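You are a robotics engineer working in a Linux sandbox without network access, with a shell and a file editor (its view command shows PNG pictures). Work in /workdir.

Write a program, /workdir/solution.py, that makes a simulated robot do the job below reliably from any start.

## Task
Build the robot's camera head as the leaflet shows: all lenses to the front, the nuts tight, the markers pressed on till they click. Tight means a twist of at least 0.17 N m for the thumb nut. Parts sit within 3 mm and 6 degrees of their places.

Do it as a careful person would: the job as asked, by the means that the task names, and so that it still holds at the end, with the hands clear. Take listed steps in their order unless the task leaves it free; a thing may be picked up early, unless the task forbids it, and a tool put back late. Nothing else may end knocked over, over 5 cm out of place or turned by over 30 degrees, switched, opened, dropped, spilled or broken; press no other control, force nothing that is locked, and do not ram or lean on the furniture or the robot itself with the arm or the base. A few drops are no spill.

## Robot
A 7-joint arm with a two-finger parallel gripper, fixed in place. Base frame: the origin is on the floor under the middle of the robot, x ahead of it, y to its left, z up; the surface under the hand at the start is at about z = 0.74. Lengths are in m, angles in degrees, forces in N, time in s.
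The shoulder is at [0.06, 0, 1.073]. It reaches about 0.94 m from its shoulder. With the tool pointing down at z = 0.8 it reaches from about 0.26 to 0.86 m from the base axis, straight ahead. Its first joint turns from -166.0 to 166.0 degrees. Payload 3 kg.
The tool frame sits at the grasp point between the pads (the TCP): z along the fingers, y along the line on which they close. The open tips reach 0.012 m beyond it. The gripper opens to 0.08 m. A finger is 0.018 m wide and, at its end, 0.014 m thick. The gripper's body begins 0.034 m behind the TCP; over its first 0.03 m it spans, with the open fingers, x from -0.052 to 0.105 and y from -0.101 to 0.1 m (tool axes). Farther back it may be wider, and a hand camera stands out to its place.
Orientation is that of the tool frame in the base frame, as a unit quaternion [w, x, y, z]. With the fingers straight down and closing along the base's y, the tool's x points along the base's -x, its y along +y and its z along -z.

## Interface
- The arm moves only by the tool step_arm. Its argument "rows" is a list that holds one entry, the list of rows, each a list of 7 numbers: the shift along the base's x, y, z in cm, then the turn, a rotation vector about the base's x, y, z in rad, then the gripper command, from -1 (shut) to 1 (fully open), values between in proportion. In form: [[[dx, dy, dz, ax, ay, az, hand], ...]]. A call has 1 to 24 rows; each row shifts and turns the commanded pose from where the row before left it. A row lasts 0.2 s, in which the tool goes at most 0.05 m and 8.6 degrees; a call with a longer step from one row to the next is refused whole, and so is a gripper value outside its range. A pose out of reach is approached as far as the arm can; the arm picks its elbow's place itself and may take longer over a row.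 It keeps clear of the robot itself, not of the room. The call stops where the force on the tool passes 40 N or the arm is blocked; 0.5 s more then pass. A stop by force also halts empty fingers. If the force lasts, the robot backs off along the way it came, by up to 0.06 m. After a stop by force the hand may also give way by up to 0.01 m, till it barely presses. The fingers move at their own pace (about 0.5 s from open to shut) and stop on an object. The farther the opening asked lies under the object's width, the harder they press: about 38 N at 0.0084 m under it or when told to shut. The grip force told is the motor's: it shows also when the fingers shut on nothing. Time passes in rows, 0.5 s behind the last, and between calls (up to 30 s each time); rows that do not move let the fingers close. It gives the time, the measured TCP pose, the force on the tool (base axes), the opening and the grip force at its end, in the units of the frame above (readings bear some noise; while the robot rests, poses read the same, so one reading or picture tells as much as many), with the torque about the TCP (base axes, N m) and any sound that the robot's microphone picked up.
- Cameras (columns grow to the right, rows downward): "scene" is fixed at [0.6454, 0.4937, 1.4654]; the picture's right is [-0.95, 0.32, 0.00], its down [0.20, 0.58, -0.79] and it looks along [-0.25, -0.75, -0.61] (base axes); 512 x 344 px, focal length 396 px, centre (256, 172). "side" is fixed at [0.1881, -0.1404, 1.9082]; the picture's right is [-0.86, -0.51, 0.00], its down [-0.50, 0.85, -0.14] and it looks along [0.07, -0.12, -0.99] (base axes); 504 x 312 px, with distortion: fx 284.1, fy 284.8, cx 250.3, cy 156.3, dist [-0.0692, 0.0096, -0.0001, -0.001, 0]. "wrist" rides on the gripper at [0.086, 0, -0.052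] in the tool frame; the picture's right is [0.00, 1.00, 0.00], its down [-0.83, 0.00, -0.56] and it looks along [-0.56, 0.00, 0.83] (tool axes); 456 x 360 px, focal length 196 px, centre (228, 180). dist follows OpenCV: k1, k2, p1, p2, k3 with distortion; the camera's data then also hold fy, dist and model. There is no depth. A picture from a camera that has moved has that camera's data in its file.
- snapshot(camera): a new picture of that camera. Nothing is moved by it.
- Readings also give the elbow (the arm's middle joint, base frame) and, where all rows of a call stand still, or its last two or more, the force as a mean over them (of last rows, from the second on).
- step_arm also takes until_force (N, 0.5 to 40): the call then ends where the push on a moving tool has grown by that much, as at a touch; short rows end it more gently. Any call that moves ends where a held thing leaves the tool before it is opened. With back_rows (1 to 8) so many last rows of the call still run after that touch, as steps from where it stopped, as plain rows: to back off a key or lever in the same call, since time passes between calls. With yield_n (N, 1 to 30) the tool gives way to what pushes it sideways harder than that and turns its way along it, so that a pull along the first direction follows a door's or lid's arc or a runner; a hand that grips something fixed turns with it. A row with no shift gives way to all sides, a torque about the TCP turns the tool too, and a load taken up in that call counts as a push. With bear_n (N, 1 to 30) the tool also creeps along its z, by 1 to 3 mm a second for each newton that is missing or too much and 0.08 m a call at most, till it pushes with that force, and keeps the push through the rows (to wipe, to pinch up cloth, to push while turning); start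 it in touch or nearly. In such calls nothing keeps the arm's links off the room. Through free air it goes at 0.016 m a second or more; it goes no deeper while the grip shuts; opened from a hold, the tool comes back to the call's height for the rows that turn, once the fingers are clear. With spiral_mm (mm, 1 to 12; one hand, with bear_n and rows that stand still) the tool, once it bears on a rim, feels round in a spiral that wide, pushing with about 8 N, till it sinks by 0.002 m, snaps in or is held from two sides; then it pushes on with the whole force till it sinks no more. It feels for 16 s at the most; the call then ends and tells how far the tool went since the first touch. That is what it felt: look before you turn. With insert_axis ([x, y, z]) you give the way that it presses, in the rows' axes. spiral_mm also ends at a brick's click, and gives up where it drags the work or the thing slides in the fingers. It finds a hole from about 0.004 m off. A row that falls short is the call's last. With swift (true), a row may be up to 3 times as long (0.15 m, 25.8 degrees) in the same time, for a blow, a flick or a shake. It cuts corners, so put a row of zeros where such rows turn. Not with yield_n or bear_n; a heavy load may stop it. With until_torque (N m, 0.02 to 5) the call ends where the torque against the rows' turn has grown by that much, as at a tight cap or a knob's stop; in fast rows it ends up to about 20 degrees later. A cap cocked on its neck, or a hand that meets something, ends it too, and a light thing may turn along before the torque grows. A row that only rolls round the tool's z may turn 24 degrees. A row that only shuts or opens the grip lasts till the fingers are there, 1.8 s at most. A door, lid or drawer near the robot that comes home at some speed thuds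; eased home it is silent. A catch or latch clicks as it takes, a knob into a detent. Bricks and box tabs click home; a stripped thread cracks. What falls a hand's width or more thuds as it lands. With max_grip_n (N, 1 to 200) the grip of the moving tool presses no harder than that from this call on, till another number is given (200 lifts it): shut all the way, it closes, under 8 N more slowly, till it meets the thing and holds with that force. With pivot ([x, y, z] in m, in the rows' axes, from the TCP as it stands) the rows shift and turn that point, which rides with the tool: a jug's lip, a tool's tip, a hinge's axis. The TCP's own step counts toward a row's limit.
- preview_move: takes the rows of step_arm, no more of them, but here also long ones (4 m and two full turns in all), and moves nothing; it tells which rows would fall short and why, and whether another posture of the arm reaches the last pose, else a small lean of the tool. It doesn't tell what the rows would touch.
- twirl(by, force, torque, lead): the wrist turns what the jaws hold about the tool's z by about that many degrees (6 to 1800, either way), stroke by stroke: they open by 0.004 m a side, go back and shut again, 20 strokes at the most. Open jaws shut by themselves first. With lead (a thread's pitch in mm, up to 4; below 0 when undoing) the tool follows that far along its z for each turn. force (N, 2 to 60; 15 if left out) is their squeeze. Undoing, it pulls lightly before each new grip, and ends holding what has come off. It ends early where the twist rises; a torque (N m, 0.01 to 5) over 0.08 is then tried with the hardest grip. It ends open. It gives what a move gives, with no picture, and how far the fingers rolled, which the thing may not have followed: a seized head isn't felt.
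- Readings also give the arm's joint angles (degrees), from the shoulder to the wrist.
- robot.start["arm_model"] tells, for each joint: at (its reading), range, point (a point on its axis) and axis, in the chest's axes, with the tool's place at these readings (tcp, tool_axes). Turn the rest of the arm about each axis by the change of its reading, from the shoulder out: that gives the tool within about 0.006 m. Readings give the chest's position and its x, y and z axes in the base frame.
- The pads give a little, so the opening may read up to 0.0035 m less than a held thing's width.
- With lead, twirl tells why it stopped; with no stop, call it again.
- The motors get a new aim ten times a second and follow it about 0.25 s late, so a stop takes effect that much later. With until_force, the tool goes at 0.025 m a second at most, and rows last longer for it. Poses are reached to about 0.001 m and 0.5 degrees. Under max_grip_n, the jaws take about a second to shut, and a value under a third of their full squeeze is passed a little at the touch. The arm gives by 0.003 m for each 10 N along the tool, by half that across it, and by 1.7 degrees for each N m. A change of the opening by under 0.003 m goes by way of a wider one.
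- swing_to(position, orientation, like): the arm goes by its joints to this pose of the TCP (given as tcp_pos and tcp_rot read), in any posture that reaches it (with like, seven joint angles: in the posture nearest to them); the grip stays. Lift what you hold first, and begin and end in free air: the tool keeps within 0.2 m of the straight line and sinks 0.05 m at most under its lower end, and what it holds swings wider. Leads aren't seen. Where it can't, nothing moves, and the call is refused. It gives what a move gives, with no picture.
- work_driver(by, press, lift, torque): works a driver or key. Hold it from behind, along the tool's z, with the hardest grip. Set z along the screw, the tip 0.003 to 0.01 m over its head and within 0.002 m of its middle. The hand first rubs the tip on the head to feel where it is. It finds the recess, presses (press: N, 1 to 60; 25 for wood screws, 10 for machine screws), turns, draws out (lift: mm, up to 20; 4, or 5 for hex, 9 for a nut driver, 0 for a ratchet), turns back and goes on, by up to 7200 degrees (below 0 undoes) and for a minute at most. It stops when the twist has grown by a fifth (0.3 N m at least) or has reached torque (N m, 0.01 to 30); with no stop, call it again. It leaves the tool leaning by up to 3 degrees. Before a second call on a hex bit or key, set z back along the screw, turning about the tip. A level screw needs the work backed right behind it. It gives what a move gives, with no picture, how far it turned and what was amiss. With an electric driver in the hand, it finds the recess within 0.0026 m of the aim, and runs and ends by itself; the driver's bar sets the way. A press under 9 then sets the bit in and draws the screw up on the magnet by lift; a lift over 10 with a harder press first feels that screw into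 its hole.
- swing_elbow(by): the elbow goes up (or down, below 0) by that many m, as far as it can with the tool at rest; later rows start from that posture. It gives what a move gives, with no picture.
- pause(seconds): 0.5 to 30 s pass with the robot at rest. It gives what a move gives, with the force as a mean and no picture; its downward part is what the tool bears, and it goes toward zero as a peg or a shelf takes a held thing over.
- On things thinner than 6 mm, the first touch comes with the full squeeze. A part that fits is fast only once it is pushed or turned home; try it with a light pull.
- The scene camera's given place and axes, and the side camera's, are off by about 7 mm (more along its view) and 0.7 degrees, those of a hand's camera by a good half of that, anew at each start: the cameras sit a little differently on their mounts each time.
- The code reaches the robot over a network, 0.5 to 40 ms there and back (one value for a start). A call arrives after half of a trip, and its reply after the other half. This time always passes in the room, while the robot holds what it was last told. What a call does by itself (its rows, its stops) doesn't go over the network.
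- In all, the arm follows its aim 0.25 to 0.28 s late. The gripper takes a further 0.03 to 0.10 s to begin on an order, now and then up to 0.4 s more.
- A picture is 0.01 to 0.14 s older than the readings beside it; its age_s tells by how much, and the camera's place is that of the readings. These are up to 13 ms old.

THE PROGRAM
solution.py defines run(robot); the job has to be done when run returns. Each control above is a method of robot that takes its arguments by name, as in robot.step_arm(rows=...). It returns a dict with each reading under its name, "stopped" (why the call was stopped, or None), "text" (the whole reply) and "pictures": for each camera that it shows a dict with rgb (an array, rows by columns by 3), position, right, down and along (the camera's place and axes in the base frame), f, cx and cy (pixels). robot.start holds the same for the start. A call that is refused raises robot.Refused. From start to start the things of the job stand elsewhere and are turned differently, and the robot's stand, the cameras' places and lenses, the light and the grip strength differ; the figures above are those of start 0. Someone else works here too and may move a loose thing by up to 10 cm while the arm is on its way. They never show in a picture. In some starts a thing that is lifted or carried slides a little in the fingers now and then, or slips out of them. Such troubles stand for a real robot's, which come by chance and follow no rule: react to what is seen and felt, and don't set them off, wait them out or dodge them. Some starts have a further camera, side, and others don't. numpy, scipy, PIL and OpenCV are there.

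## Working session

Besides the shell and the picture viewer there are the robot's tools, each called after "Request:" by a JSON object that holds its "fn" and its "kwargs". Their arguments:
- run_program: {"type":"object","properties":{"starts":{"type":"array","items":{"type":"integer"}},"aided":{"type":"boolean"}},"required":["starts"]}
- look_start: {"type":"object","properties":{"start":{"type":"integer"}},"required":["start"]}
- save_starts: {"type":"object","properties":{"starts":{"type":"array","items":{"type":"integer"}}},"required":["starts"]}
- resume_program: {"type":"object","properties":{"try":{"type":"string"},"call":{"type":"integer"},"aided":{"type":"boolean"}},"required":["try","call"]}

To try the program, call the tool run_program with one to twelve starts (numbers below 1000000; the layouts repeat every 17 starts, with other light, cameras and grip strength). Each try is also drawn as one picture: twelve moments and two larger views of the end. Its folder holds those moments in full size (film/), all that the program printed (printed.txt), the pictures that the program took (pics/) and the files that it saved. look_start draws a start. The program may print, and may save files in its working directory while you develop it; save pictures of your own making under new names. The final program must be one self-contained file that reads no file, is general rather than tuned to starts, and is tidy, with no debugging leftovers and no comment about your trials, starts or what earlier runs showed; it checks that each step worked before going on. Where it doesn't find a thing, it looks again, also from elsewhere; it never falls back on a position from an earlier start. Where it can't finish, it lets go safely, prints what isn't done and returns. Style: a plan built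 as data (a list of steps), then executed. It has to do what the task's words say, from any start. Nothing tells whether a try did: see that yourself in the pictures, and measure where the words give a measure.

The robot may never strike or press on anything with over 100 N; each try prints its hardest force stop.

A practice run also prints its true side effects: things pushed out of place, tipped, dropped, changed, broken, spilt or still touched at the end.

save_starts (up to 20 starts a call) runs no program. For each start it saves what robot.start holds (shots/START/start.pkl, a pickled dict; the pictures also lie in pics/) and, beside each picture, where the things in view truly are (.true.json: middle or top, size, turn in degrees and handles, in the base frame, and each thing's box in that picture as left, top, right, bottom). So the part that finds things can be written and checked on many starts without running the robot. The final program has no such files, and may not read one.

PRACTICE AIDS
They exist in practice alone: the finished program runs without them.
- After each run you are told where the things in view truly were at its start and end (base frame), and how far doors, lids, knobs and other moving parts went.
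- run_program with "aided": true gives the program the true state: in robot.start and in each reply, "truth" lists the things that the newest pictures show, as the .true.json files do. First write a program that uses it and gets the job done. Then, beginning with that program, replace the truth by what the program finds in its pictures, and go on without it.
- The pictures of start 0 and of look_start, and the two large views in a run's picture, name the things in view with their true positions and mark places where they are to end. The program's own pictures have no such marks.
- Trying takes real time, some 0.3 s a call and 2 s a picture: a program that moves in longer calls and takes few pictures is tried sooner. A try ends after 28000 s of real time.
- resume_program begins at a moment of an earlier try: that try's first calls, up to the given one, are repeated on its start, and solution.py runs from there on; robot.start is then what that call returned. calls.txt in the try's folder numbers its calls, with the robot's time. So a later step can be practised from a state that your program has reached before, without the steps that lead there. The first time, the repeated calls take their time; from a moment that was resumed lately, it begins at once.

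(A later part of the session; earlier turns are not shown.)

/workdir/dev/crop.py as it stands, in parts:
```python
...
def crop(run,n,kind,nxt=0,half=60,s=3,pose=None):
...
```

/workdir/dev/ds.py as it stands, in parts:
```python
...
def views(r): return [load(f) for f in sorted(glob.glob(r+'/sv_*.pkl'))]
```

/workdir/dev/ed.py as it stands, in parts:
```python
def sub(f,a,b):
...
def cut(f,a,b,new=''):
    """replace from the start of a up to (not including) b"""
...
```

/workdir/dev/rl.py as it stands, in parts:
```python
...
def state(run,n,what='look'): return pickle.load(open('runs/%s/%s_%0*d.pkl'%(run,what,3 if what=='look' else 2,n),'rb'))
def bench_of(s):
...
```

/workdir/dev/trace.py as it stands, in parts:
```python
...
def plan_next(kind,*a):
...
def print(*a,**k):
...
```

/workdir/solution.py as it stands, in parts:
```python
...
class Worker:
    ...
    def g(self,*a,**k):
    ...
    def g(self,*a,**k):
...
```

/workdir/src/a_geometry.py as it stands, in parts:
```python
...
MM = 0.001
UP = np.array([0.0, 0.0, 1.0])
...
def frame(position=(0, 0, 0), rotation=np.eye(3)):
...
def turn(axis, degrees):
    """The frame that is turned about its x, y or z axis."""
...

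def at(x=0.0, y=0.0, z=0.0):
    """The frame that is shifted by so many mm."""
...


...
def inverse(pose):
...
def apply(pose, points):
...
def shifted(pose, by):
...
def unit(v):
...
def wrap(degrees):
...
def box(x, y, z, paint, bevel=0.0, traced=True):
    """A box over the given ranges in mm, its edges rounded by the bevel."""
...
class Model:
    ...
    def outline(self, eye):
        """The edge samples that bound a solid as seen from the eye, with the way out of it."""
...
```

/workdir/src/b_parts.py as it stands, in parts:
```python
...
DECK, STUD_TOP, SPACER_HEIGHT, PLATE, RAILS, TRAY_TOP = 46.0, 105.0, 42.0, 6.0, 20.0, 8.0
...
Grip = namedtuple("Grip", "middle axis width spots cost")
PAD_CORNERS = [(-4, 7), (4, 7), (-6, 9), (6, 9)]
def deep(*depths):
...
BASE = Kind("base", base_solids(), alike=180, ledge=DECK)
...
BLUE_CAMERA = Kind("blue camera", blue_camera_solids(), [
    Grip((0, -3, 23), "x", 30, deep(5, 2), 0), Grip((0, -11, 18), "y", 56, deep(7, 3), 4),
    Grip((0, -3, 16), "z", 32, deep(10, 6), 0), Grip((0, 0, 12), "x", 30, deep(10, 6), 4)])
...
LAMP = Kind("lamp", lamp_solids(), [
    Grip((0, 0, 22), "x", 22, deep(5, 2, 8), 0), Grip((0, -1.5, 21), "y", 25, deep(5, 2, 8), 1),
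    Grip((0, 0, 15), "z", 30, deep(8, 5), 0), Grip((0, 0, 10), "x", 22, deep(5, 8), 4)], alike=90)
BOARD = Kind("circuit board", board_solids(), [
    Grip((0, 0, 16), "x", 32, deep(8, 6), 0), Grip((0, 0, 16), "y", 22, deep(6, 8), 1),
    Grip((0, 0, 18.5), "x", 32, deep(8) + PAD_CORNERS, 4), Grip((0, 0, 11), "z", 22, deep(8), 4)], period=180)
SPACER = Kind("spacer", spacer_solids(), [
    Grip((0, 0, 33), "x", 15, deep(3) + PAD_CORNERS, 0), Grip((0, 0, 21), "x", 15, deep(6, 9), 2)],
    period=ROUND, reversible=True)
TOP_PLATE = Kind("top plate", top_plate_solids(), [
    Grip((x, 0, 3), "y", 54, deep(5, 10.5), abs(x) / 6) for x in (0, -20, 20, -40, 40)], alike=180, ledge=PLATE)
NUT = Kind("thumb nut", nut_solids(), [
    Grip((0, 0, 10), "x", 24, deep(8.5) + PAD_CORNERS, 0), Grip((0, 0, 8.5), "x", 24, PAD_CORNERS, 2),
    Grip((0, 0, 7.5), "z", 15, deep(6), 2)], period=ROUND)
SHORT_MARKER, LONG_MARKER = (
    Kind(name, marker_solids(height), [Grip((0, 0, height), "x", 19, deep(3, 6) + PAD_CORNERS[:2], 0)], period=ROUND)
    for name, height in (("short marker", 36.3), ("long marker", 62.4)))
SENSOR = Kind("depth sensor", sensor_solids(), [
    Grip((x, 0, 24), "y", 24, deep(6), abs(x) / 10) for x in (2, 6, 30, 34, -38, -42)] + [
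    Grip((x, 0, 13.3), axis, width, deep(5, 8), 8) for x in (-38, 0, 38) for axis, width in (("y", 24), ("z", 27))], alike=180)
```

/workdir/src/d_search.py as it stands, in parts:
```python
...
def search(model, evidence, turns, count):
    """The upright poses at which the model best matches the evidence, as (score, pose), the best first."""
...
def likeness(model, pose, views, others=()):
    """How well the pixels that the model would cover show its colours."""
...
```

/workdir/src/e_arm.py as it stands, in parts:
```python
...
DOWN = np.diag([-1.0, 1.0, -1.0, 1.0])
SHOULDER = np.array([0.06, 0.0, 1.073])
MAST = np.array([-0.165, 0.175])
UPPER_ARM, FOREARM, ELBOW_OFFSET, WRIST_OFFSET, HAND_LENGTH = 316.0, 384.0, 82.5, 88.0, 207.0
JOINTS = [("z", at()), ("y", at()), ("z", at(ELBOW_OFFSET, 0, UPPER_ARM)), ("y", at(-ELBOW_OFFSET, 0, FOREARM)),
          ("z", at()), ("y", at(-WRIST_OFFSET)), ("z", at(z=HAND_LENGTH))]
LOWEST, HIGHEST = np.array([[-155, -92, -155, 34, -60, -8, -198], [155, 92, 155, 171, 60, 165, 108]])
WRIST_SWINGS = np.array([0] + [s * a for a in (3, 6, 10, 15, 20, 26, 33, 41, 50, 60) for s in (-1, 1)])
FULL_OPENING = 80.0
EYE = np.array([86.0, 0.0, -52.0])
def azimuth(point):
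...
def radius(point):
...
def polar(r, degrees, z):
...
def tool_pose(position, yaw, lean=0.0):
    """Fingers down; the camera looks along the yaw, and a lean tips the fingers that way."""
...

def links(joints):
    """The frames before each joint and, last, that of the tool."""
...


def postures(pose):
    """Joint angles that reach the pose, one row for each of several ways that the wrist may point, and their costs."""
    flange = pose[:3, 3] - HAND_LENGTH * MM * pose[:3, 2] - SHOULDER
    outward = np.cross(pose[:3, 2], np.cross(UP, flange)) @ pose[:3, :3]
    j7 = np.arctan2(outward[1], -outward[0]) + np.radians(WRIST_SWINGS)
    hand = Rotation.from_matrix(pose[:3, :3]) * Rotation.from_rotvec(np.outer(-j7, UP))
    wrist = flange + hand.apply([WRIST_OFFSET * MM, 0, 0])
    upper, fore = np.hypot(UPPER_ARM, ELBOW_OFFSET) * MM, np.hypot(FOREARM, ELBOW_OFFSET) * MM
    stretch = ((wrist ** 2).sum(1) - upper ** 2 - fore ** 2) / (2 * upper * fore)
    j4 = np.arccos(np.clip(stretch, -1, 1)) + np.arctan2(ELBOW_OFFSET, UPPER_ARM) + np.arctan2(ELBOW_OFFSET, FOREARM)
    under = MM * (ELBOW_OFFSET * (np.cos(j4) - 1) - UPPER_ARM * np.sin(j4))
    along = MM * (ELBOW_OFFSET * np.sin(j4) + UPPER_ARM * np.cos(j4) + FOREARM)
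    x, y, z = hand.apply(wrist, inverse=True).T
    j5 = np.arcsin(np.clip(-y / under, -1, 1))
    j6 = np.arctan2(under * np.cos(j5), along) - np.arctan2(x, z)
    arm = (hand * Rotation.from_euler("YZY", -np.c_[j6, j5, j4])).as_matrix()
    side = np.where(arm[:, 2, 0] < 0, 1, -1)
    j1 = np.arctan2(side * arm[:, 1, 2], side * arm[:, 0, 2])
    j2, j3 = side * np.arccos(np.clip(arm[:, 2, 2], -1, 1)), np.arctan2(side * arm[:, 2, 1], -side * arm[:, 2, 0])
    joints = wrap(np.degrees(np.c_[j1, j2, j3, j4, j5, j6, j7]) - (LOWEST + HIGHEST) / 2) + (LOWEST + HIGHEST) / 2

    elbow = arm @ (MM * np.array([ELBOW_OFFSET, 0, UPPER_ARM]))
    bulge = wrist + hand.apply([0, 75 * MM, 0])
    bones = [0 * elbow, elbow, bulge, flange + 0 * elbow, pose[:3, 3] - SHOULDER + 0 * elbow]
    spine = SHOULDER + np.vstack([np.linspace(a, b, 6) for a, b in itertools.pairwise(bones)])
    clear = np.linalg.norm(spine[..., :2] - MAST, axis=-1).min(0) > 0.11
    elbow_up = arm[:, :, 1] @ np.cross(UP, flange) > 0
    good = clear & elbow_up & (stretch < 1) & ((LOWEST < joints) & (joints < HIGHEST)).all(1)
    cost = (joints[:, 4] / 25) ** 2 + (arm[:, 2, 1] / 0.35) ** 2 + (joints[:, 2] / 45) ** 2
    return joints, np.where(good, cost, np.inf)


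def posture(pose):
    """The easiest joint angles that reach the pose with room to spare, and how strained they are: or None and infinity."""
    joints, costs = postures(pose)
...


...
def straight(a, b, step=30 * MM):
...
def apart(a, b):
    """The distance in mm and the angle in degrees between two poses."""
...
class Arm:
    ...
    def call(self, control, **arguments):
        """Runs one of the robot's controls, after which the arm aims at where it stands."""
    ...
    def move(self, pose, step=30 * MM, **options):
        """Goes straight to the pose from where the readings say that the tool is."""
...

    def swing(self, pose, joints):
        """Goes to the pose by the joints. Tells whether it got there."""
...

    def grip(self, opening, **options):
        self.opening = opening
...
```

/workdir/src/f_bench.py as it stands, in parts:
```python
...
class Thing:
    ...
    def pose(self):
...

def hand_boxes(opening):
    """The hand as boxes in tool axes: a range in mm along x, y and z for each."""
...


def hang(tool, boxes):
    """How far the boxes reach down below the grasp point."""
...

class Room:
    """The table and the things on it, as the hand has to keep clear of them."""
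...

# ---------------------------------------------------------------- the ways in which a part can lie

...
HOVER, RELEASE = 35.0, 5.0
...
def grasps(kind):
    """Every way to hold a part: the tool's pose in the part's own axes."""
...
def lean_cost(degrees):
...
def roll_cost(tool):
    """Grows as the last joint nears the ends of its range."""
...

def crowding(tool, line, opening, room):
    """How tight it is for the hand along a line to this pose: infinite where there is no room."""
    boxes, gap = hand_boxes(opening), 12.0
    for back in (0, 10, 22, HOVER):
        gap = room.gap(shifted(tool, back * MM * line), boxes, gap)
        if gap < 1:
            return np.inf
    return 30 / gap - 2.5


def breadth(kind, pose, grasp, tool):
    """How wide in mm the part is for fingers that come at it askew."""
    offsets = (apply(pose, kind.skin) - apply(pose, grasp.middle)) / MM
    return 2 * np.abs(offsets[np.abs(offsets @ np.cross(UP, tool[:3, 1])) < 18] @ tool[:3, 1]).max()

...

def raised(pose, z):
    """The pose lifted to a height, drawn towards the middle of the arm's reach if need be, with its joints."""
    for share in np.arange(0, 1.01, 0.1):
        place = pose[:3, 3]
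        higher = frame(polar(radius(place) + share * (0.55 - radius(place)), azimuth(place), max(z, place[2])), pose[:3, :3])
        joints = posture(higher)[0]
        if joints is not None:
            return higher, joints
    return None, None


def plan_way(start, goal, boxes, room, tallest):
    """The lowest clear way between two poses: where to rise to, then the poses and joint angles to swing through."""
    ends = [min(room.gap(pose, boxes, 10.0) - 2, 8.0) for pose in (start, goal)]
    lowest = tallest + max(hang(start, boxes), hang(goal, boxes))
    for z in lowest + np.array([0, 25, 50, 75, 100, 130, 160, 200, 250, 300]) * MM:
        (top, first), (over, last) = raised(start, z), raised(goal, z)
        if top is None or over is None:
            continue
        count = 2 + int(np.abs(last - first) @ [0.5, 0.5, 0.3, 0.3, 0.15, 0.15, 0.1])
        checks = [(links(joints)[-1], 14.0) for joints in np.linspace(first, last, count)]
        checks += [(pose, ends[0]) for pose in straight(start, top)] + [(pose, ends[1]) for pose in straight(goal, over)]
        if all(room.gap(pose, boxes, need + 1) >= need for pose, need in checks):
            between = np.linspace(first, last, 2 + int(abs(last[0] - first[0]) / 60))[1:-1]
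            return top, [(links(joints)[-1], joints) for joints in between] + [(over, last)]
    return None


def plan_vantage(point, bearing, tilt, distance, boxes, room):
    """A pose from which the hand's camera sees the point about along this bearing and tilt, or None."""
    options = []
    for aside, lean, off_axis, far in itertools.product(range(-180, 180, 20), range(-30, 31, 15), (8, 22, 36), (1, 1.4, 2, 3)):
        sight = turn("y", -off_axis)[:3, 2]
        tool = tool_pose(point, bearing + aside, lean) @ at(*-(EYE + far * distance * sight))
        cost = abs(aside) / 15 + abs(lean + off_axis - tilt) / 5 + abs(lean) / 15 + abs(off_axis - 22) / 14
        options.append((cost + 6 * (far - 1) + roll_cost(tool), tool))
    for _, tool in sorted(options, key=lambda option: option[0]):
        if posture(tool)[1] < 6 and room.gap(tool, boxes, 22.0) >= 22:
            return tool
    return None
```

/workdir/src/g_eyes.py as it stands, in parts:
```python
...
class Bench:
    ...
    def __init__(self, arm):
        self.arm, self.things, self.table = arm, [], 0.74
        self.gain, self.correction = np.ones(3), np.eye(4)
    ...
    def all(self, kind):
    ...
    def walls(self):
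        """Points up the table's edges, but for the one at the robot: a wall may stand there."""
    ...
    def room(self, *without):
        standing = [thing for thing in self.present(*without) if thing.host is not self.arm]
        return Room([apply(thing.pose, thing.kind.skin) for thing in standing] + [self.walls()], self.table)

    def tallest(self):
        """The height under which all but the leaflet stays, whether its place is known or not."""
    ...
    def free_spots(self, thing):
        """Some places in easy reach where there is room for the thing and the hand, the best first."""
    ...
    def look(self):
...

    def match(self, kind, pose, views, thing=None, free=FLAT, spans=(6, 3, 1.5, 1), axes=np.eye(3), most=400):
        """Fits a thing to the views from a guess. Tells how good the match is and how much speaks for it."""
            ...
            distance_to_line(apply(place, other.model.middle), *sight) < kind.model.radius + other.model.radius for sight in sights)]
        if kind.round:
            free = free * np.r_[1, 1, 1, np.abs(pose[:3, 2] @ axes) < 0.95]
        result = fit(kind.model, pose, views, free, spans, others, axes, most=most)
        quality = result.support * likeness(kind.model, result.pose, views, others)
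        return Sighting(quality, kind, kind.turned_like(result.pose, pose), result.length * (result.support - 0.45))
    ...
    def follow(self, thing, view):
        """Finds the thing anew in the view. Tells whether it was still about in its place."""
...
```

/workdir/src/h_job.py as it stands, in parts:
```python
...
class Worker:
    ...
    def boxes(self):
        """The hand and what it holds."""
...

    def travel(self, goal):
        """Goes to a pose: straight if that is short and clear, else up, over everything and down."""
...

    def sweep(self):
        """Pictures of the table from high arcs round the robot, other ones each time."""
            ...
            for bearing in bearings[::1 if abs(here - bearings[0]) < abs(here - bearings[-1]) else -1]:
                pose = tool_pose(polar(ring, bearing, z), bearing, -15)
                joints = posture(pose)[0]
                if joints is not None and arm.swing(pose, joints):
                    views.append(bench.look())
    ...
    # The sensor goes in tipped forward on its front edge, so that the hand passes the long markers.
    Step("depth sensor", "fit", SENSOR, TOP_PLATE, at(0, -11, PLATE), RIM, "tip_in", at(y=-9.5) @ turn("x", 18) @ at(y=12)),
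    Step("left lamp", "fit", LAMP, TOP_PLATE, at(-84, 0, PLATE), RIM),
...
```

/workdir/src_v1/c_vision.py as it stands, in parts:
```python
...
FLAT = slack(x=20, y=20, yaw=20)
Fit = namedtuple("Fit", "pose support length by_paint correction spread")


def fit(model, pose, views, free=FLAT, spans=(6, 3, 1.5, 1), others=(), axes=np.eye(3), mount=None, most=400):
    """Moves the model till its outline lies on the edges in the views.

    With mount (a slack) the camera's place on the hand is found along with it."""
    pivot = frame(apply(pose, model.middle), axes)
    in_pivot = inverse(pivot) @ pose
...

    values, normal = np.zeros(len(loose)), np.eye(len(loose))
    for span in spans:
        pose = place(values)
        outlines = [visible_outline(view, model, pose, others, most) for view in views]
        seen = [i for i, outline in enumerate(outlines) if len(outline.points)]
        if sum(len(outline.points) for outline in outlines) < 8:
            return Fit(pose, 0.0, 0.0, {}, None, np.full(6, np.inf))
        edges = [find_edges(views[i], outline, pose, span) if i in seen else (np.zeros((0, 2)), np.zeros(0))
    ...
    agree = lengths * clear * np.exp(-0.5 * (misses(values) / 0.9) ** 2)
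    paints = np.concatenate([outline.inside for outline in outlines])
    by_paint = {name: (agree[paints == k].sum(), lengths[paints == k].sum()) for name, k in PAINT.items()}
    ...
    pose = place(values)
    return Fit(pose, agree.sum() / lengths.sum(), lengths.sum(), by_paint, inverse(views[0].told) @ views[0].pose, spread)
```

View /workdir/v/a.png

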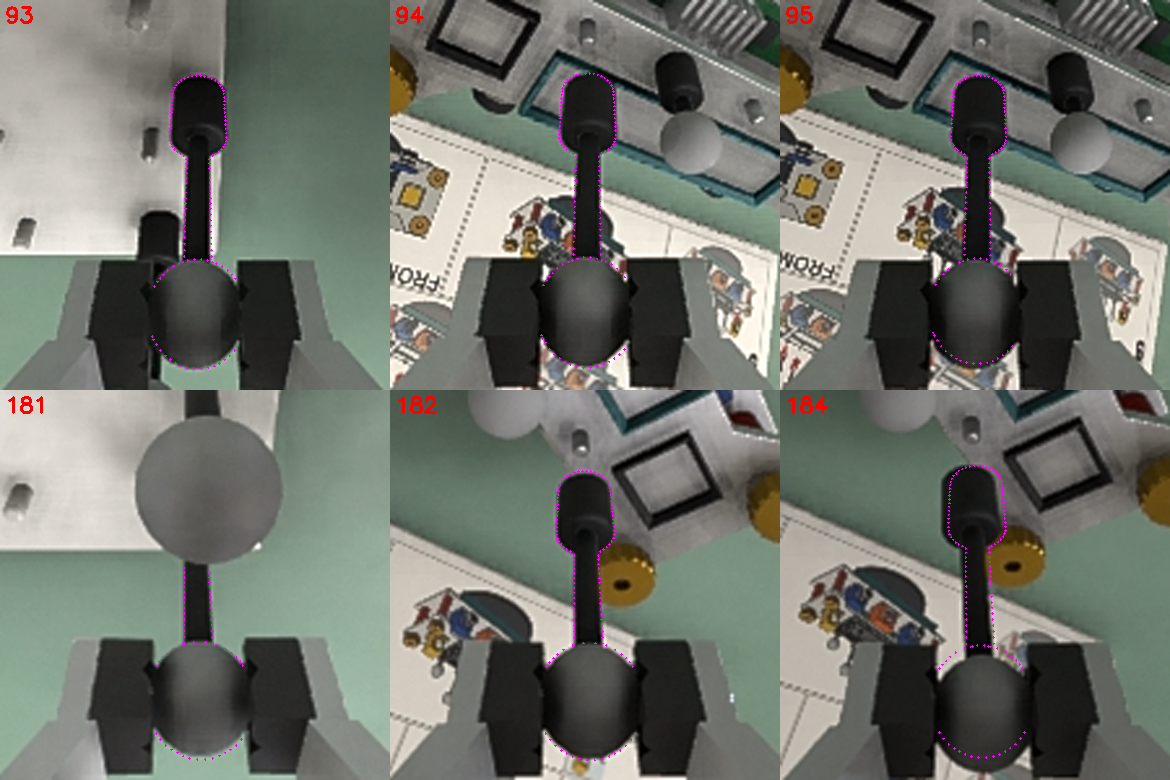

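```bash
cd /workdir; cat > dev/t26.py <<'E'
exec(open('dev/rl.py').read())
import cProfile,pstats,time
s=state('023_start4',58); b=bench_of(s); host,=b.all(BASE); st=PLAN[8]
t=[t for t in b.all(SPACER) if t.tumbled][0]
print(len(b.room(t).points),len(grasps(SPACER)),[len(grasps(k)) for k in (SENSOR,LAMP,BLUE_CAMERA,NUT,SHORT_MARKER,TOP_PLATE,BOARD)])
pr=cProfile.Profile(); pr.enable()
r=plan_next(t.kind,t.pose,host.pose@st.seat,b.room(t),b.free_spots(t))
pr.disable(); pstats.Stats(pr).sort_stats('cumtime').print_stats(16)
E
python dev/t26.py | cut -c1-130 | grep -v "^$"
```

```text
40163 280 [896, 800, 600, 440, 153, 356, 195]
         22466345 function calls (22466325 primitive calls) in 87.358 seconds
   Ordered by: cumulative time
   List reduced from 240 to 16 due to restriction <16>
   ncalls  tottime  percall  cumtime  percall filename:lineno(function)
        1    0.005    0.005   87.335   87.335 /workdir/src/f_bench.py:289(plan_next)
       27    0.752    0.028   86.276    3.195 /workdir/src/f_bench.py:257(plan_route)
    41008    0.759    0.000   84.596    0.002 /workdir/src/f_bench.py:225(best_stance)
    16725    0.165    0.000   54.391    0.003 /workdir/src/f_bench.py:209(crowding)
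    23238   30.627    0.001   53.431    0.002 /workdir/src/f_bench.py:66(gap)
       25    0.002    0.000   40.317    1.613 /workdir/src/f_bench.py:296(onward)
    28125    0.214    0.000   27.570    0.001 /workdir/src/e_arm.py:74(posture)
    28125   10.396    0.000   27.304    0.001 /workdir/src/e_arm.py:42(postures)
   659610   13.325    0.000   13.325    0.000 {method 'reduce' of 'numpy.ufunc' objects}
    51782    0.072    0.000   11.709    0.000 {method 'all' of 'numpy.ndarray' objects}
    72662    8.298    0.000    8.298    0.000 /workdir/src/a_geometry.py:51(apply)
```

```bash
cd /workdir; cp -r src src_v2
python - <<'E'
exec(open('dev/ed.py').read())
sub('src/a_geometry.py','''def at(x=0.0''','''def spins(axis, radians):
    """A stack of rotation matrices about the y or the z axis."""
    i, j = {"y": (2, 0), "z": (0, 1)}[axis]
    stack = np.tile(np.eye(3), (len(radians), 1, 1))
    stack[:, i, i] = stack[:, j, j] = np.cos(radians)
    stack[:, j, i], stack[:, i, j] = np.sin(radians), -np.sin(radians)
    return stack


def at(x=0.0''')
cut('src/e_arm.py','def postures(pose):','def posture(pose):','''def postures(pose):
    """Joint angles that reach the pose, one row for each of several ways that the wrist may point, and their costs."""
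    flange = pose[:3, 3] - HAND_LENGTH * MM * pose[:3, 2] - SHOULDER
    sideways = np.array([-flange[1], flange[0], 0])
    across = sideways @ pose[:3, :3]
    j7 = np.arctan2(across[0], across[1]) + np.radians(WRIST_SWINGS)
    hand = pose[:3, :3] @ spins("z", -j7)
    wrist = flange + WRIST_OFFSET * MM * hand[:, :, 0]
    upper, fore = np.hypot(UPPER_ARM, ELBOW_OFFSET) * MM, np.hypot(FOREARM, ELBOW_OFFSET) * MM
    stretch = ((wrist ** 2).sum(1) - upper ** 2 - fore ** 2) / (2 * upper * fore)
    j4 = np.arccos(stretch.clip(-1, 1)) + np.arctan2(ELBOW_OFFSET, UPPER_ARM) + np.arctan2(ELBOW_OFFSET, FOREARM)
    under = MM * (ELBOW_OFFSET * (np.cos(j4) - 1) - UPPER_ARM * np.sin(j4))
    along = MM * (ELBOW_OFFSET * np.sin(j4) + UPPER_ARM * np.cos(j4) + FOREARM)
    x, y, z = (wrist[:, None] @ hand)[:, 0].T
    j5 = np.arcsin((-y / under).clip(-1, 1))
    j6 = np.arctan2(under * np.cos(j5), along) - np.arctan2(x, z)
    arm = hand @ spins("y", -j6) @ spins("z", -j5) @ spins("y", -j4)
    side = np.where(arm[:, 2, 0] < 0, 1, -1)
    j1 = np.arctan2(side * arm[:, 1, 2], side * arm[:, 0, 2])
    j2, j3 = side * np.arccos(arm[:, 2, 2].clip(-1, 1)), np.arctan2(side * arm[:, 2, 1], -side * arm[:, 2, 0])
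    joints = wrap(np.degrees([j1, j2, j3, j4, j5, j6, j7]).T - MIDRANGE) + MIDRANGE
    good = (arm[:, :, 1] @ sideways > 0) & (stretch < 1) & ((LOWEST < joints) & (joints < HIGHEST)).all(1)

    if good.any():
        elbow = arm @ (MM * np.array([ELBOW_OFFSET, 0, UPPER_ARM]))
        bulge = wrist + 75 * MM * hand[:, :, 1]
        bones = np.array([0 * elbow, elbow, bulge, flange + 0 * elbow, pose[:3, 3] - SHOULDER + 0 * elbow])[..., :2]
        spine = SHOULDER[:2] + bones[:-1] + np.multiply.outer(np.arange(6) / 5, bones[1:] - bones[:-1])
        good &= ((spine - MAST) ** 2).sum(-1).min((0, 1)) > 0.11 ** 2
    cost = (joints[:, 4] / 25) ** 2 + (arm[:, 2, 1] / 0.35) ** 2 + (joints[:, 2] / 45) ** 2
    return joints, np.where(good, cost, np.inf)


''')
sub('src/e_arm.py','WRIST_SWINGS =','MIDRANGE = (LOWEST + HIGHEST) / 2\nWRIST_SWINGS =')
cut('src/f_bench.py','class Room:','# ---------------------------------------------------------------- the ways in which','''def distances(points, boxes):
    """The distance of each point from each box."""
    return np.sqrt((np.maximum(np.abs(points[:, None] - boxes.mean(2)) - np.ptp(boxes, axis=2) / 2, 0) ** 2).sum(2))


class Room:
    """The table and the things on it, as the hand has to keep clear of them. It shuns poses at which it has failed."""

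    CELL = 16.0

    def __init__(self, skins, table, shunned=()):
        self.points, self.table, self.shunned, self.stances = np.vstack(skins), table, shunned, {}
        cells, self.cell_of = np.unique((self.points / MM / self.CELL).round(), axis=0, return_inverse=True)
        self.cells = cells * self.CELL * MM

    def headroom(self, tool, boxes):
        return (tool[2, 3] - hang(tool, boxes) - self.table) / MM

    def gap(self, tool, boxes, enough=12.0):
        """The least distance in mm, up to enough, between the boxes that ride with the tool and the things."""
        back, margin = inverse(tool), enough + 0.87 * self.CELL
        cells = apply(back, self.cells) / MM
        close = ((boxes.min((0, 2)) - margin < cells) & (cells < boxes.max((0, 2)) + margin)).all(1)
        near = distances(cells[close], boxes) < margin
        close[close] = near.any(1)
        if not close.any():
            return enough
        return min(enough, distances(apply(back, self.points[close[self.cell_of]]) / MM, boxes[near.any(0)]).min())

    def clearance(self, tool, boxes, enough):
        """The same, the table included."""
        return min(self.gap(tool, boxes, enough), self.headroom(tool, boxes))


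''')
E
cat > dev/t27.py <<'E'
import numpy as np,time,glob
new={};old={}
exec(''.join(open(f).read() for f in sorted(glob.glob('src/*.py'))),new); exec(''.join(open(f).read() for f in sorted(glob.glob('src_v2/*.py'))),old)
rng=np.random.default_rng(0); P=[new['tool_pose'](new['polar'](rng.uniform(.25,.9),rng.uniform(-140,140),rng.uniform(.75,1.1)),rng.uniform(0,360),rng.uniform(-50,50)) for _ in range(1000)]
for ns in(old,new):
    t=time.time(); ns['R']=[ns['posture'](p) for p in P]; print(time.time()-t)
print(sum(not np.isclose(a[1],b[1]) for a,b in zip(old['R'],new['R'])))
E
python dev/t27.py
```

```text
0.47637295722961426
0.14821147918701172
0
```

```bash
cd /workdir; python - <<'E'
exec(open('dev/ed.py').read())
sub('src/f_bench.py','''def hand_boxes(opening):''','''@functools.lru_cache(maxsize=256)
def hand_boxes(opening):''')
cut('src/f_bench.py','def crowding(','def breadth(','''def crowding(tool, line, opening, room):
    """How tight it is for the hand along a line to this pose: infinite where there is no room."""
    boxes = hand_boxes(opening)
    gap = min(12.0, 2.5 * room.headroom(tool, boxes) - 1.5)
    for back in (0, 10, 22, HOVER):
        gap = gap if gap < 1 else room.gap(shifted(tool, back * MM * line), boxes, gap)
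    if gap < 1:
        return np.inf
    return 30 / gap - 2.5 + 30 * sum(np.less(apart(tool, pose), (8, 15)).all() for pose in room.shunned)


''')
sub('src/f_bench.py','''    return 2 * np.abs(offsets[np.abs(offsets @ np.cross(UP, tool[:3, 1])) < 18] @ tool[:3, 1]).max()''','''    return round(2 * np.abs(offsets[np.abs(offsets @ np.cross(UP, tool[:3, 1])) < 18] @ tool[:3, 1]).max())''')
s=open('src/f_bench.py').read(); s=s[:s.index('def raised(')]+'''def raised(pose, z):
    """The pose lifted to a height and drawn towards the middle of the arm's reach, as far as that eases the arm."""
    r, bearing, z = radius(pose[:3, 3]), azimuth(pose[:3, 3]), max(z, pose[2, 3])
    places = np.linspace((r, bearing), (0.55, np.clip(bearing, -90, 90)), 11)
    options = [frame(polar(*place, z), pose[:3, :3]) for place in places]
    return min(options, key=lambda higher: posture(higher)[1] + apart(higher, options[0])[0] / 80)


def swing_path(first, last):
    """Joint angles in small steps from one posture to another."""
    return np.linspace(first, last, 2 + int(np.abs(last - first) @ [0.5, 0.5, 0.3, 0.3, 0.2, 0.2, 0.15]))


def passable(poses, boxes, room, need):
    return all(room.clearance(pose, boxes, need + 1) >= need for pose in poses)


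def plan_way(start, goal, boxes, room, tallest):
    """The lowest clear way between two poses, as the joint angles to swing through once the hand has risen; or None."""
    leaving, coming = (min(room.clearance(pose, boxes, 10.0) - 2, 8.0) for pose in (start, goal))
    lowest = tallest + max(hang(start, boxes), hang(goal, boxes))
    for z in lowest + np.array([0, 25, 50, 75, 100, 130, 160, 200, 250, 300, 360]) * MM:
        top, over = raised(start, z), raised(goal, z)
        (first, _), (last, _) = posture(top), posture(over)
        if first is not None and last is not None and passable(straight(start, top), boxes, room, leaving) \\
                and passable(straight(goal, over), boxes, room, coming):
            path = swing_path(first, last)
            if passable(map(reached, path), boxes, room, 14.0):
                return path
    return None


def vantages(point, bearing, tilt, distance, boxes, room):
    """Poses from which the hand's camera sees the point about along this bearing and tilt, the best first."""
    options = []
    for aside, lean, off_axis, far in itertools.product(range(-180, 180, 20), range(-30, 31, 15), (8, 22, 36), (1, 1.4, 2, 3)):
        sight = turn("y", -off_axis)[:3, 2]
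        tool = tool_pose(point, bearing + aside, lean) @ at(*-(EYE + far * distance * sight))
        cost = abs(aside) / 15 + abs(lean + off_axis - tilt) / 5 + abs(lean) / 15 + abs(off_axis - 22) / 14
        options.append((cost + 6 * (far - 1) + roll_cost(tool), tool))
    return (tool for _, tool in sorted(options, key=lambda option: option[0])
            if posture(tool)[1] < 4 and passable([tool], boxes, room, 22.0))
'''
open('src/f_bench.py','w').write(s)
cut('src/e_arm.py','def links(joints):','def postures(pose):','''def reached(joints):
    """The pose of the tool at these joint angles."""
    pose = frame(SHOULDER)
    for (axis, link), angle in zip(JOINTS, joints):
        pose = pose @ turn(axis, angle) @ link
    return pose


''')
cut('src/e_arm.py','    def swing(self, pose, joints):','    def grip(','''    def swing(self, joints):
        """Goes to this posture by the joints. Tells whether the robot found a way."""
        pose = reached(joints)
        orientation = np.roll(Rotation.from_matrix(pose[:3, :3]).as_quat(), 1)
        try:
            self.call("swing_to", position=pose[:3, 3].tolist(), orientation=orientation.tolist(), like=joints.tolist())
        except self.robot.Refused:
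            return False
        if self.reply["stopped"]:
            raise Mishap("the arm was stopped in a swing")
        return True

''')
cut('src/h_job.py','    def travel(self, goal):','    def sweep(self):','''    def travel(self, *goals):
        """Goes to the first pose to which it finds a way: straight if that is short and clear, else over everything."""
        arm, room, boxes = self.arm, self.bench.room(), self.boxes()
        for goal in goals:
            need = min(room.clearance(pose, boxes, 12.0) for pose in (arm.pose, goal)) - 2
            near = np.linalg.norm((goal - arm.pose)[:2, 3]) < 40 * MM and apart(goal, arm.pose)[1] < 12
            if near and passable(straight(arm.pose, goal, 10 * MM), boxes, room, need):
                break
            path = plan_way(arm.pose, goal, boxes, room, self.bench.tallest() + 16 * MM)
            if path is not None:
                self.cross(path, boxes, room)
                break
        else:
            raise Mishap("there is no clear way")
        if max(apart(arm.pose, goal)) > 2:
            self.glide(goal)

    def cross(self, path, boxes, room):
        """Rises to a path of postures and follows it: in swings where these are clear too, else row by row."""
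        arm, top = self.arm, reached(path[0])
        if apart(arm.pose, top)[0] > 2 and not arm.move(top, 15 * MM):
            raise Mishap("the hand was stopped as it rose")
        for stretch in np.array_split(path, 1 + int(abs(path[-1, 0] - path[0, 0]) / 60)):
            if not (passable(map(reached, swing_path(arm.joints, stretch[-1])), boxes, room, 9.0) and arm.swing(stretch[-1])):
                arm.aim = arm.pose
                corners = itertools.pairwise([arm.pose, *map(reached, stretch)])
                if not arm.follow([pose for a, b in corners for pose in straight(a, b)]):
                    raise Mishap("the hand was stopped on its way")

    def stand_clear(self):
        bearing = np.clip(azimuth(self.arm.pose[:3, 3]), -90, 90)
        self.travel(*(tool_pose(polar(r, bearing, z), bearing) for r, z in ((0.42, 1.06), (0.36, 1.12), (0.5, 1.15))))

    def view_of(self, point, bearing, tilt, distance):
        """Goes where the camera sees the point well and takes a picture."""
        self.travel(*itertools.islice(vantages(point, bearing, tilt, distance, self.boxes(), self.bench.room()), 12))
        return self.bench.look()

''')
sub('src/h_job.py','''                pose = tool_pose(polar(ring, bearing, z), bearing, -15)
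                joints = posture(pose)[0]
                if joints is not None and arm.swing(pose, joints):''','''                joints, strain = posture(tool_pose(polar(ring, bearing, z), bearing, -15))
                if strain < 4 and arm.swing(joints):''')
sub('src/g_eyes.py',"+ [self.walls()], self.table)","+ [self.walls()], self.table, self.shunned)")
sub('src/g_eyes.py',"self.arm, self.things, self.table = arm, [], 0.74","self.arm, self.things, self.shunned, self.table = arm, [], [], 0.74")
E
python dev/t26.py | cut -c1-130 | grep -v "^$" | head -14
cat > dev/t28.py <<'E'
exec(open('dev/rl.py').read())
s=state('023_start1',24,'step'); b=bench_of(s); host,=b.all(TOP_PLATE); t,=b.all(SENSOR); room=b.room(t)
for tilt in (18,22,26):
    goal=host.pose@at(0,-11,PLATE)@at(y=-9.5)@turn('x',tilt)@at(y=12)
    for z in (24,21,18,15):
        out=[]
        for x in list(range(-48,49,2)):
            for ang in range(-30,31,6):
                tool=goal@at(x,0,z)@DOWN@turn('y',ang)@at(z=-6)
                c=crowding(tool,goal[:3,2],24+RELEASE,room)
                if c<inf if (inf:=np.inf) else 0: out.append((round(c+lean_cost(abs(ang)),1),round(30/(c+2.5),1),x,ang))
        print(tilt,'tips',z-6,sorted(out)[:6])
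E
python dev/t28.py | sed 's/np.float64//g'
```

```text
40163 280 [896, 800, 600, 440, 153, 356, 195]
         5090563 function calls (5090551 primitive calls) in 13.809 seconds
   Ordered by: cumulative time
   List reduced from 195 to 16 due to restriction <16>
   ncalls  tottime  percall  cumtime  percall filename:lineno(function)
        1    0.002    0.002   13.700   13.700 /workdir/src/f_bench.py:306(plan_next)
       27    0.833    0.031   12.458    0.461 /workdir/src/f_bench.py:274(plan_route)
    23930    0.474    0.000   10.602    0.000 /workdir/src/f_bench.py:242(best_stance)
       25    0.002    0.000    5.857    0.234 /workdir/src/f_bench.py:313(onward)
    15536    0.073    0.000    5.210    0.000 /workdir/src/e_arm.py:76(posture)
    15536    2.649    0.000    5.116    0.000 /workdir/src/e_arm.py:43(postures)
    10245    0.060    0.000    3.580    0.000 /workdir/src/f_bench.py:225(crowding)
     5415    0.939    0.000    3.275    0.001 /workdir/src/f_bench.py:79(gap)
   265212    1.614    0.000    1.614    0.000 {method 'reduce' of 'numpy.ufunc' objects}
18 tips 18 [((11.1), (3.2), 4, -18), ((12.0), (2.9), -40, 18), ((12.0), (2.9), 32, 18), ((12.7), (3.1), 6, -24), ((13.6), (2.2), 2, -12), ((14.1), (2.7), 30, 24)]
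18 tips 15 [((14.1), (2.4), -40, 18), ((14.1), (2.4), 32, 18), ((15.3), (2.5), 30, 24), ((16.1), (2.7), 28, 30), ((17.1), (1.9), -42, 18), ((17.1), (1.9), 30, 18)]
18 tips 12 [((22.9), (1.4), 30, 18), ((24.0), (1.3), 6, -18), ((26.3), (1.1), -38, 12), ((26.3), (1.1), 34, 12), ((28.4), (1.1), -40, 12), ((28.4), (1.1), 32, 12)]
18 tips 9 []
22 tips 18 [((7.4), (4.1), -38, 12), ((7.4), (4.1), 34, 12), ((7.5), (4.1), 2, -12), ((7.9), (3.3), 2, -6), ((8.0), (4.7), -40, 18), ((8.0), (4.7), 32, 18)]
22 tips 15 [((8.5), (4.3), -40, 18), ((8.5), (4.3), 32, 18), ((8.8), (4.2), 4, -18), ((9.3), (3.3), -38, 12), ((9.3), (3.3), 34, 12), ((9.9), (3.1), -40, 12)]
22 tips 12 [((10.5), (3.4), 6, -18), ((11.8), (2.6), -40, 12), ((11.8), (2.6), 32, 12), ((11.9), (2.9), -42, 18), ((11.9), (2.9), 30, 18), ((12.4), (2.4), -38, 12)]
22 tips 9 [((17.5), (1.6), -38, 6), ((17.5), (1.6), 34, 6), ((19.1), (1.5), 2, -6), ((26.2), (1.1), 4, -12), ((28.4), (1.1), -40, 12)]
26 tips 18 [((3.8), (4.8), 2, 0), ((4.1), (4.6), -38, 0), ((4.1), (4.6), 34, 0), ((4.5), (5.2), 4, -6), ((4.6), (5.1), -40, 6), ((4.6), (5.1), 32, 6)]
26 tips 15 [((5.0), (4.0), 2, 0), ((5.0), (4.8), -38, 6), ((5.0), (4.8), 2, -6), ((5.0), (4.8), 34, 6), ((5.2), (3.9), -38, 0), ((5.2), (3.9), 34, 0)]
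26 tips 12 [((5.7), (4.3), 2, -6), ((6.0), (4.2), -38, 6), ((6.0), (4.2), 34, 6), ((7.3), (3.0), 0, 0), ((7.6), (3.4), -40, 6), ((7.6), (3.4), 32, 6)]
26 tips 9 [((11.1), (2.2), -36, 0), ((11.1), (2.2), 0, 0), ((11.1), (2.2), 36, 0), ((13.1), (1.9), -38, 0), ((13.1), (1.9), 34, 0), ((16.3), (1.6), 2, 0)]
```

```bash
cd /workdir; python - <<'E'
exec(open('dev/ed.py').read())
# grips
sub('src/b_parts.py','''Grip((0, 0, 16), "x", 32, deep(8, 6), 0), Grip((0, 0, 16), "y", 22, deep(6, 8), 1),''','''Grip((0, 0, 16), "x", 32, deep(6, 8), 0), Grip((0, 0, 16), "y", 22, deep(4, 6, 8), 1),''')
sub('src/b_parts.py','''    Grip((x, 0, 3), "y", 54, deep(5, 10.5), abs(x) / 6) for x in (0, -20, 20, -40, 40)], alike=180, ledge=PLATE)''',
'''    Grip((x, 0, 3), "y", 54, deep(depth), cost + abs(x) / 3) for x in (0, -20, 20, -40, 40)
    for depth, cost in ((5, 0), (10.5, 15))], alike=180, ledge=PLATE)''')
sub('src/b_parts.py','deep(8.5) + PAD_CORNERS, 0)','deep(5.5, 8.5) + PAD_CORNERS, 0)')
sub('src/b_parts.py','deep(3, 6) + PAD_CORNERS[:2], 0)','deep(0, 3, 6) + PAD_CORNERS[:2], 0)')
sub('src/b_parts.py','''    Grip((x, 0, 24), "y", 24, deep(6), abs(x) / 10) for x in (2, 6, 30, 34, -38, -42)] + [
    Grip((x, 0, 13.3), axis, width, deep(5, 8), 8) for x in (-38, 0, 38) for axis, width in (("y", 24), ("z", 27))], alike=180)''',
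'''    Grip((x, 0, 18), "y", 24, deep(6, 11), abs(x) / 5) for x in (2, 34, -38)] + [
    Grip((x, 0, 13.3), axis, width, deep(3, 7), abs(x) / 6) for x in (-38, 0, 38) for axis, width in (("y", 24), ("z", 27))],
    alike=180)''')
sub('src/h_job.py','at(y=-9.5) @ turn("x", 18) @ at(y=12)','at(y=-8) @ turn("x", 26) @ at(y=12)')
# fit with a pivot
sub('src/c_vision.py','others=(), axes=np.eye(3), mount=None, most=400):','others=(), pivot=None, mount=None, most=400):')
sub('src/c_vision.py','''    With mount (a slack) the camera's place on the hand is found along with it."""
    pivot = frame(apply(pose, model.middle), axes)''','''    It is free in the axes of the pivot. With mount (a slack) the camera's place on the hand is found along with it."""
    pivot = frame(apply(pose, model.middle)) if pivot is None else pivot''')
sub('src/c_vision.py','Fit = namedtuple("Fit", "pose support length by_paint correction spread")','Fit = namedtuple("Fit", "pose support length correction")')
sub('src/c_vision.py','return Fit(pose, 0.0, 0.0, {}, None, np.full(6, np.inf))','return Fit(pose, 0.0, 0.0, None)')
sub('src/c_vision.py','    values, normal = np.zeros(len(loose)), np.eye(len(loose))\n','    values = np.zeros(len(loose))\n')
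cut('src/c_vision.py','    paints = np.concatenate([outline.inside','    pose = place(values)\n    return Fit(pose, agree','')
sub('src/c_vision.py','lengths.sum(), by_paint, inverse(views[0].told) @ views[0].pose, spread)\n','lengths.sum(), inverse(views[0].told) @ views[0].pose)')
sub('src/g_eyes.py','axes=np.eye(3), most=400):','pivot=None, most=400):')
sub('src/g_eyes.py','''        if kind.round:
            free = free * np.r_[1, 1, 1, np.abs(pose[:3, 2] @ axes) < 0.95]
        result = fit(kind.model, pose, views, free, spans, others, axes, most=most)
        quality = result.support * likeness(kind.model, result.pose, views, others)''','''        if kind.round and pivot is None:
            free = free * np.r_[1, 1, 1, np.abs(pose[:3, 2]) < 0.95]
        result = fit(kind.model, pose, views, free, spans, others, pivot, most=most)
        quality = result.support * likeness(kind.model, result.pose, views, others) * min(1, result.length / 30)''')
E
cat > dev/t29.py <<'E'
exec(open('dev/rl.py').read())
import re,glob,collections
def ps(p):
    r=Rotation.from_matrix(p[:3,:3]).as_rotvec(degrees=True); return '[%.1f %.1f %.1f|%.1f %.1f %.1f]'%(*(p[:3,3]*1e3),*r)
R=collections.defaultdict(list)
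for run in sorted(glob.glob('runs/023_*')):
    run=run[5:]; last=None
    for l in open('runs/%s/log.txt'%run):
        if ' picked ' in l: last=1
        m=re.search(r'(hold|HOLD CHANGED) \[(\d+)\]',l)
        if m and last:
            last=None; n=int(m[2]); s=state(run,n); b=bench_of(s); v=look(run,n); t=[t for t in b.things if t.host is b.arm][0]; tool=s['tool']
            axis=tool[:3,1]; level=unit(np.cross(axis,UP))
            pin=min((apply(t.pose,np.array(g.middle)*MM) for g in t.kind.grips),key=lambda p:np.linalg.norm(p-apply(tool,5*MM*UP)))
            pv=frame(pin,np.c_[level,axis,np.cross(level,axis)])
            a=b.match(t.kind,t.pose,[v],t,slack(z=5,roll=2,pitch=8),pivot=pv); f=b.match(t.kind,a.pose,[v],t,slack(3,1,3,3,6,3),pivot=pv)
            d=inverse(pv)@a.pose@inverse(t.pose)@pv; mm,deg=apart(a.pose@frame(t.kind.body),t.pose@frame(t.kind.body)); foot=apart(a.pose,t.pose)[0]
            R[t.kind.name].append((mm,deg,foot,a.quality,a.evidence,f.evidence))
            if mm>1.5 or deg>3 or m[1]!='hold' or a.quality<.55 or f.evidence>a.evidence*1.25+10: print(run[4:],n,t.kind.name,m[1][:6],'q %.2f e %.0f/%.0f'%(a.quality,a.evidence,f.evidence),ps(d),'foot %.1f'%foot)
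for k,r in R.items(): print(k,len(r),'median',np.median(r,axis=0).round(2))
E
python dev/t29.py | sed 's/-0\.0\b/0/g'
```

```text
start1 24 orange camera hold q 0.49 e 119/134 [0.0 0 -0.1|0.5 0.2 0.0] foot 0.3
start1 28 blue camera hold q 0.68 e 79/113 [0.0 0 0.2|-1.2 -0.1 0] foot 0.5
start1 32 circuit board hold q 0.51 e 167/180 [0.0 0.0 0.1|-0.1 0.0 0.0] foot 0.1
start1 56 top plate hold q 0.56 e 151/199 [0.0 0 0.1|0.4 -0.2 0] foot 0.1
start1 80 short marker hold q 0.46 e 49/49 [0.0 0.0 -0.5|-0.7 -1.8 0.0] foot 1.3
start1 84 short marker hold q 0.38 e 24/37 [0.0 0.0 -0.3|0.1 -0.5 0.0] foot 0.4
start1 88 long marker HOLD C q 0.47 e 57/78 [0.0 0.0 -0.3|-0.5 1.0 0] foot 1.3
start1 93 long marker hold q 0.46 e 65/79 [0.0 0 0.3|-0.1 0.3 0] foot 0.5
start1 98 depth sensor hold q 0.49 e 18/46 [0.0 0.0 -0.1|1.5 -0.2 0] foot 0.5
start12 19 blue camera hold q 0.70 e 114/182 [0 0.0 0.3|0 -2.3 0.0] foot 0.8
start12 60 thumb nut HOLD C q 0.82 e 41/53 [0 0.0 -3.5|1.1 -1.8 0] foot 3.5
start12 82 short marker hold q 0.42 e 31/32 [0.0 0.0 0.0|-0.2 -0.3 0] foot 0.2
start12 86 short marker hold q 0.52 e 56/61 [0.0 0.0 0.1|-0.3 0.4 0] foot 0.3
start12 93 long marker HOLD C q 0.44 e 48/79 [0.0 0.0 0.1|-0.6 -0.1 0.0] foot 0.6
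start12 110 depth sensor hold q 0.70 e 56/63 [0.0 0 3.1|2.5 -1.2 0.0] foot 4.3
start12 131 lamp hold q 0.81 e 73/74 [0.0 0.0 0|-0.3 -3.8 0] foot 1.4
start12 136 lamp hold q 0.77 e 126/129 [0.0 0.0 -0.6|0.1 -4.7 0.0] foot 1.9
start12 140 lamp hold q 0.84 e 69/88 [0.0 0 1.0|1.1 5.3 0] foot 2.3
start13 24 orange camera hold q 0.50 e 95/132 [0.0 0 -0.1|0.8 -1.2 0] foot 0.6
start13 42 blue camera hold q 0.58 e 74/123 [0.0 0 -1.2|0.2 -2.4 0] foot 1.4
start13 46 circuit board HOLD C q 0.53 e 136/177 [0.0 0.0 -0.7|-2.8 0.9 0] foot 1.2
start13 49 circuit board hold q 0.53 e 161/177 [0.0 0 -0.4|0.1 -0.2 0.0] foot 0.4
start13 106 short marker hold q 0.42 e 37/37 [0.0 0 -2.3|0.6 -3.6 0.0] foot 3.2
start13 110 short marker hold q 0.39 e 27/29 [0.0 0.0 -1.6|0.1 -2.7 0.0] foot 2.3
start13 114 long marker HOLD C q 0.43 e 47/62 [0.0 0.0 -2.2|0.2 0.4 0] foot 2.2
start13 129 long marker hold q 0.47 e 61/61 [0.0 0 -0.5|-0.5 -2.7 0.1] foot 3.1
start13 134 long marker hold q 0.39 e 34/56 [0.0 0.0 -0.6|-0.4 -0.1 0.0] foot 0.7
start13 139 depth sensor hold q 0.67 e 77/111 [0.0 0.0 -0.2|1.1 -0.9 0.0] foot 0.5
start13 144 lamp HOLD C q 0.86 e 93/103 [0.0 0.0 0.4|-0.6 -1.9 0] foot 0.8
start13 154 lamp HOLD C q 0.80 e 73/60 [0.0 0.0 0.2|-0.3 -1.0 0] foot 0.4
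start13 159 lamp HOLD C q 0.86 e 77/98 [0.0 0.0 0.5|0.3 4.5 0.0] foot 1.7
start14 19 blue camera hold q 0.70 e 134/156 [0 0 -0.2|-1.4 -3.9 0.0] foot 1.4
start14 113 short marker HOLD C q 0.06 e -32/3 [0 0.0 6.8|0.0 -0.7 0] foot 6.8
start14 122 long marker hold q 0.45 e 64/72 [0 0.0 0.2|0 -0.2 0] foot 0.3
start14 135 depth sensor hold q 0.75 e 129/153 [0.0 0 1.2|-4.4 0.3 0.0] foot 1.8
start14 140 lamp HOLD C q 0.85 e 81/79 [0.0 0.0 -3.8|-0.7 -2.5 0] foot 3.9
start14 146 lamp hold q 0.74 e 71/91 [0.0 0.0 0.9|0.4 6.6 0] foot 2.6
start15 26 orange camera hold q 0.53 e 133/217 [0 0.0 0.3|1.2 -0.1 0] foot 0.6
start15 56 spacer HOLD C q 0.50 e 9/80 [0.0 0 -3.2|-0.6 31.8 0] foot 17.5
start15 90 spacer hold q 0.80 e 58/62 [0.0 0.0 2.8|1.3 2.5 0.3] foot 3.0
start15 123 orange camera hold q 0.67 e 104/142 [0.0 0.0 0.4|-0.4 2.2 0] foot 0.6
start15 129 orange camera hold q 0.77 e 129/139 [0.0 0.0 1.7|1.8 1.9 0.0] foot 1.3
start15 136 orange camera hold q 0.80 e 144/198 [0.0 0.0 0.5|0.2 -3.8 0] foot 1.8
start15 141 orange camera hold q 0.42 e 63/124 [0.0 0.0 0.0|-1.0 -1.4 0.0] foot 0.7
start15 182 long marker HOLD C q 0.62 e 107/123 [0 0.0 -0.2|0 -0.8 0] foot 0.9
start15 203 depth sensor hold q 0.72 e 189/251 [0.0 0.0 0.2|0.2 -1.8 0.0] foot 1.2
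start15 229 depth sensor hold q 0.52 e 46/68 [0.0 0 0.7|-0.8 0.1 0] foot 0.8
start15 235 depth sensor HOLD C q 0.70 e 100/156 [0 0.0 -2.9|6.9 1.4 0] foot 3.6
start15 241 lamp hold q 0.53 e 22/108 [0 0 -0.3|-0.3 -2.6 0.0] foot 1.0
start15 246 lamp HOLD C q 0.66 e 47/89 [0 0.0 -0.2|-1.5 1.5 0.0] foot 0.8
start16 55 orange camera hold q 0.54 e 183/185 [0.0 0 0.0|0.5 -0.5 0.0] foot 0.3
start16 87 top plate HOLD C q 0.08 e -226/-204 [0 0 -2.5|-1.4 -1.1 0] foot 2.5
start4 26 orange camera hold q 0.38 e 61/97 [0 0 0.4|-1.7 2.5 0] foot 1.4
start4 30 blue camera hold q 0.52 e 42/65 [0.0 0.0 0.9|0.8 -4.9 0] foot 1.9
start4 41 circuit board hold q 0.47 e 128/134 [0.0 0.0 -0.1|0 -0.8 0.0] foot 0.3
start5 80 short marker hold q 0.49 e 46/52 [0.0 0 0.2|0.4 -0.9 0.0] foot 0.7
start5 88 long marker hold q 0.45 e 52/67 [0.0 0.0 -0.9|-0.2 -0.2 0] foot 0.9
start5 102 lamp HOLD C q 0.88 e 78/71 [0.0 0.0 -0.6|-0.5 -2.5 0] foot 1.1
start5 112 lamp hold q 0.70 e 99/130 [0.0 0.0 0.5|-1.6 -5.0 0] foot 2.1
start5 116 lamp HOLD C q 0.81 e 69/87 [0 0 0.1|-0.6 2.6 0] foot 1.0
start6 17 blue camera hold q 0.56 e 70/179 [0.0 0 0.1|-0.5 1.0 0.0] foot 0.4
start6 30 circuit board hold q 0.44 e 156/160 [0 0.0 0.1|0 0.3 0] foot 0.1
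start6 38 spacer HOLD C q 0.42 e 6/32 [0.0 0.0 -2.5|0.0 5.3 0] foot 3.9
start6 55 top plate HOLD C q 0.56 e 265/326 [0.0 0 -2.3|-0.3 -3.4 0] foot 3.5
start6 80 short marker hold q 0.52 e 64/84 [0.0 0.0 0.2|-0.3 -0.1 0] foot 0.3
start6 88 long marker HOLD C q 0.58 e 80/88 [0 0.0 0|0.2 -0.3 0.0] foot 0.4
start6 121 depth sensor hold q 0.35 e -23/76 [0.0 0.0 -1.0|-2.0 0.9 0] foot 1.1
start6 140 lamp HOLD C q 0.96 e 97/97 [0 0 -3.2|-0.2 -1.2 0.0] foot 3.2
start6 146 lamp HOLD C q 0.85 e 90/95 [0.0 0.0 -3.5|-0.6 1.0 0] foot 3.6
start9 27 orange camera hold q 0.59 e 93/131 [0.0 0 0.1|0.8 0.8 0] foot 0.5
start9 34 blue camera hold q 0.74 e 140/192 [0.0 0 -0.5|-0.2 -2.2 0] foot 0.8
start9 62 top plate hold q 0.54 e 145/146 [0.0 0 0.4|1.0 -0.2 0.0] foot 0.4
start9 90 short marker hold q 0.50 e 48/52 [0.0 0.0 0.1|0.9 -0.1 0] foot 0.6
start9 94 long marker HOLD C q 0.60 e 95/108 [0.0 0 -0.2|0.5 -0.1 0] foot 0.5
blue camera 21 median [  0.37   1.25   0.61   0.71 133.58 165.63]
orange camera 14 median [  0.21   1.3    0.62   0.58 126.76 151.51]
circuit board 11 median [  0.31   0.48   0.32   0.58 162.35 179.22]
spacer 41 median [ 0.38  1.1   0.72  0.92 61.73 65.86]
top plate 9 median [  0.38   0.53   0.38   0.58 151.29 177.32]
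thumb nut 32 median [ 0.2   0.93  0.28  0.9  55.29 57.88]
short marker 18 median [ 0.52  0.86  0.62  0.52 59.95 63.77]
long marker 16 median [ 0.61  0.42  0.67  0.52 72.22 83.32]
depth sensor 16 median [  0.83   1.32   0.84   0.71 100.51 127.31]
lamp 20 median [ 0.62  2.59  1.23  0.85 79.47 92.68]
```

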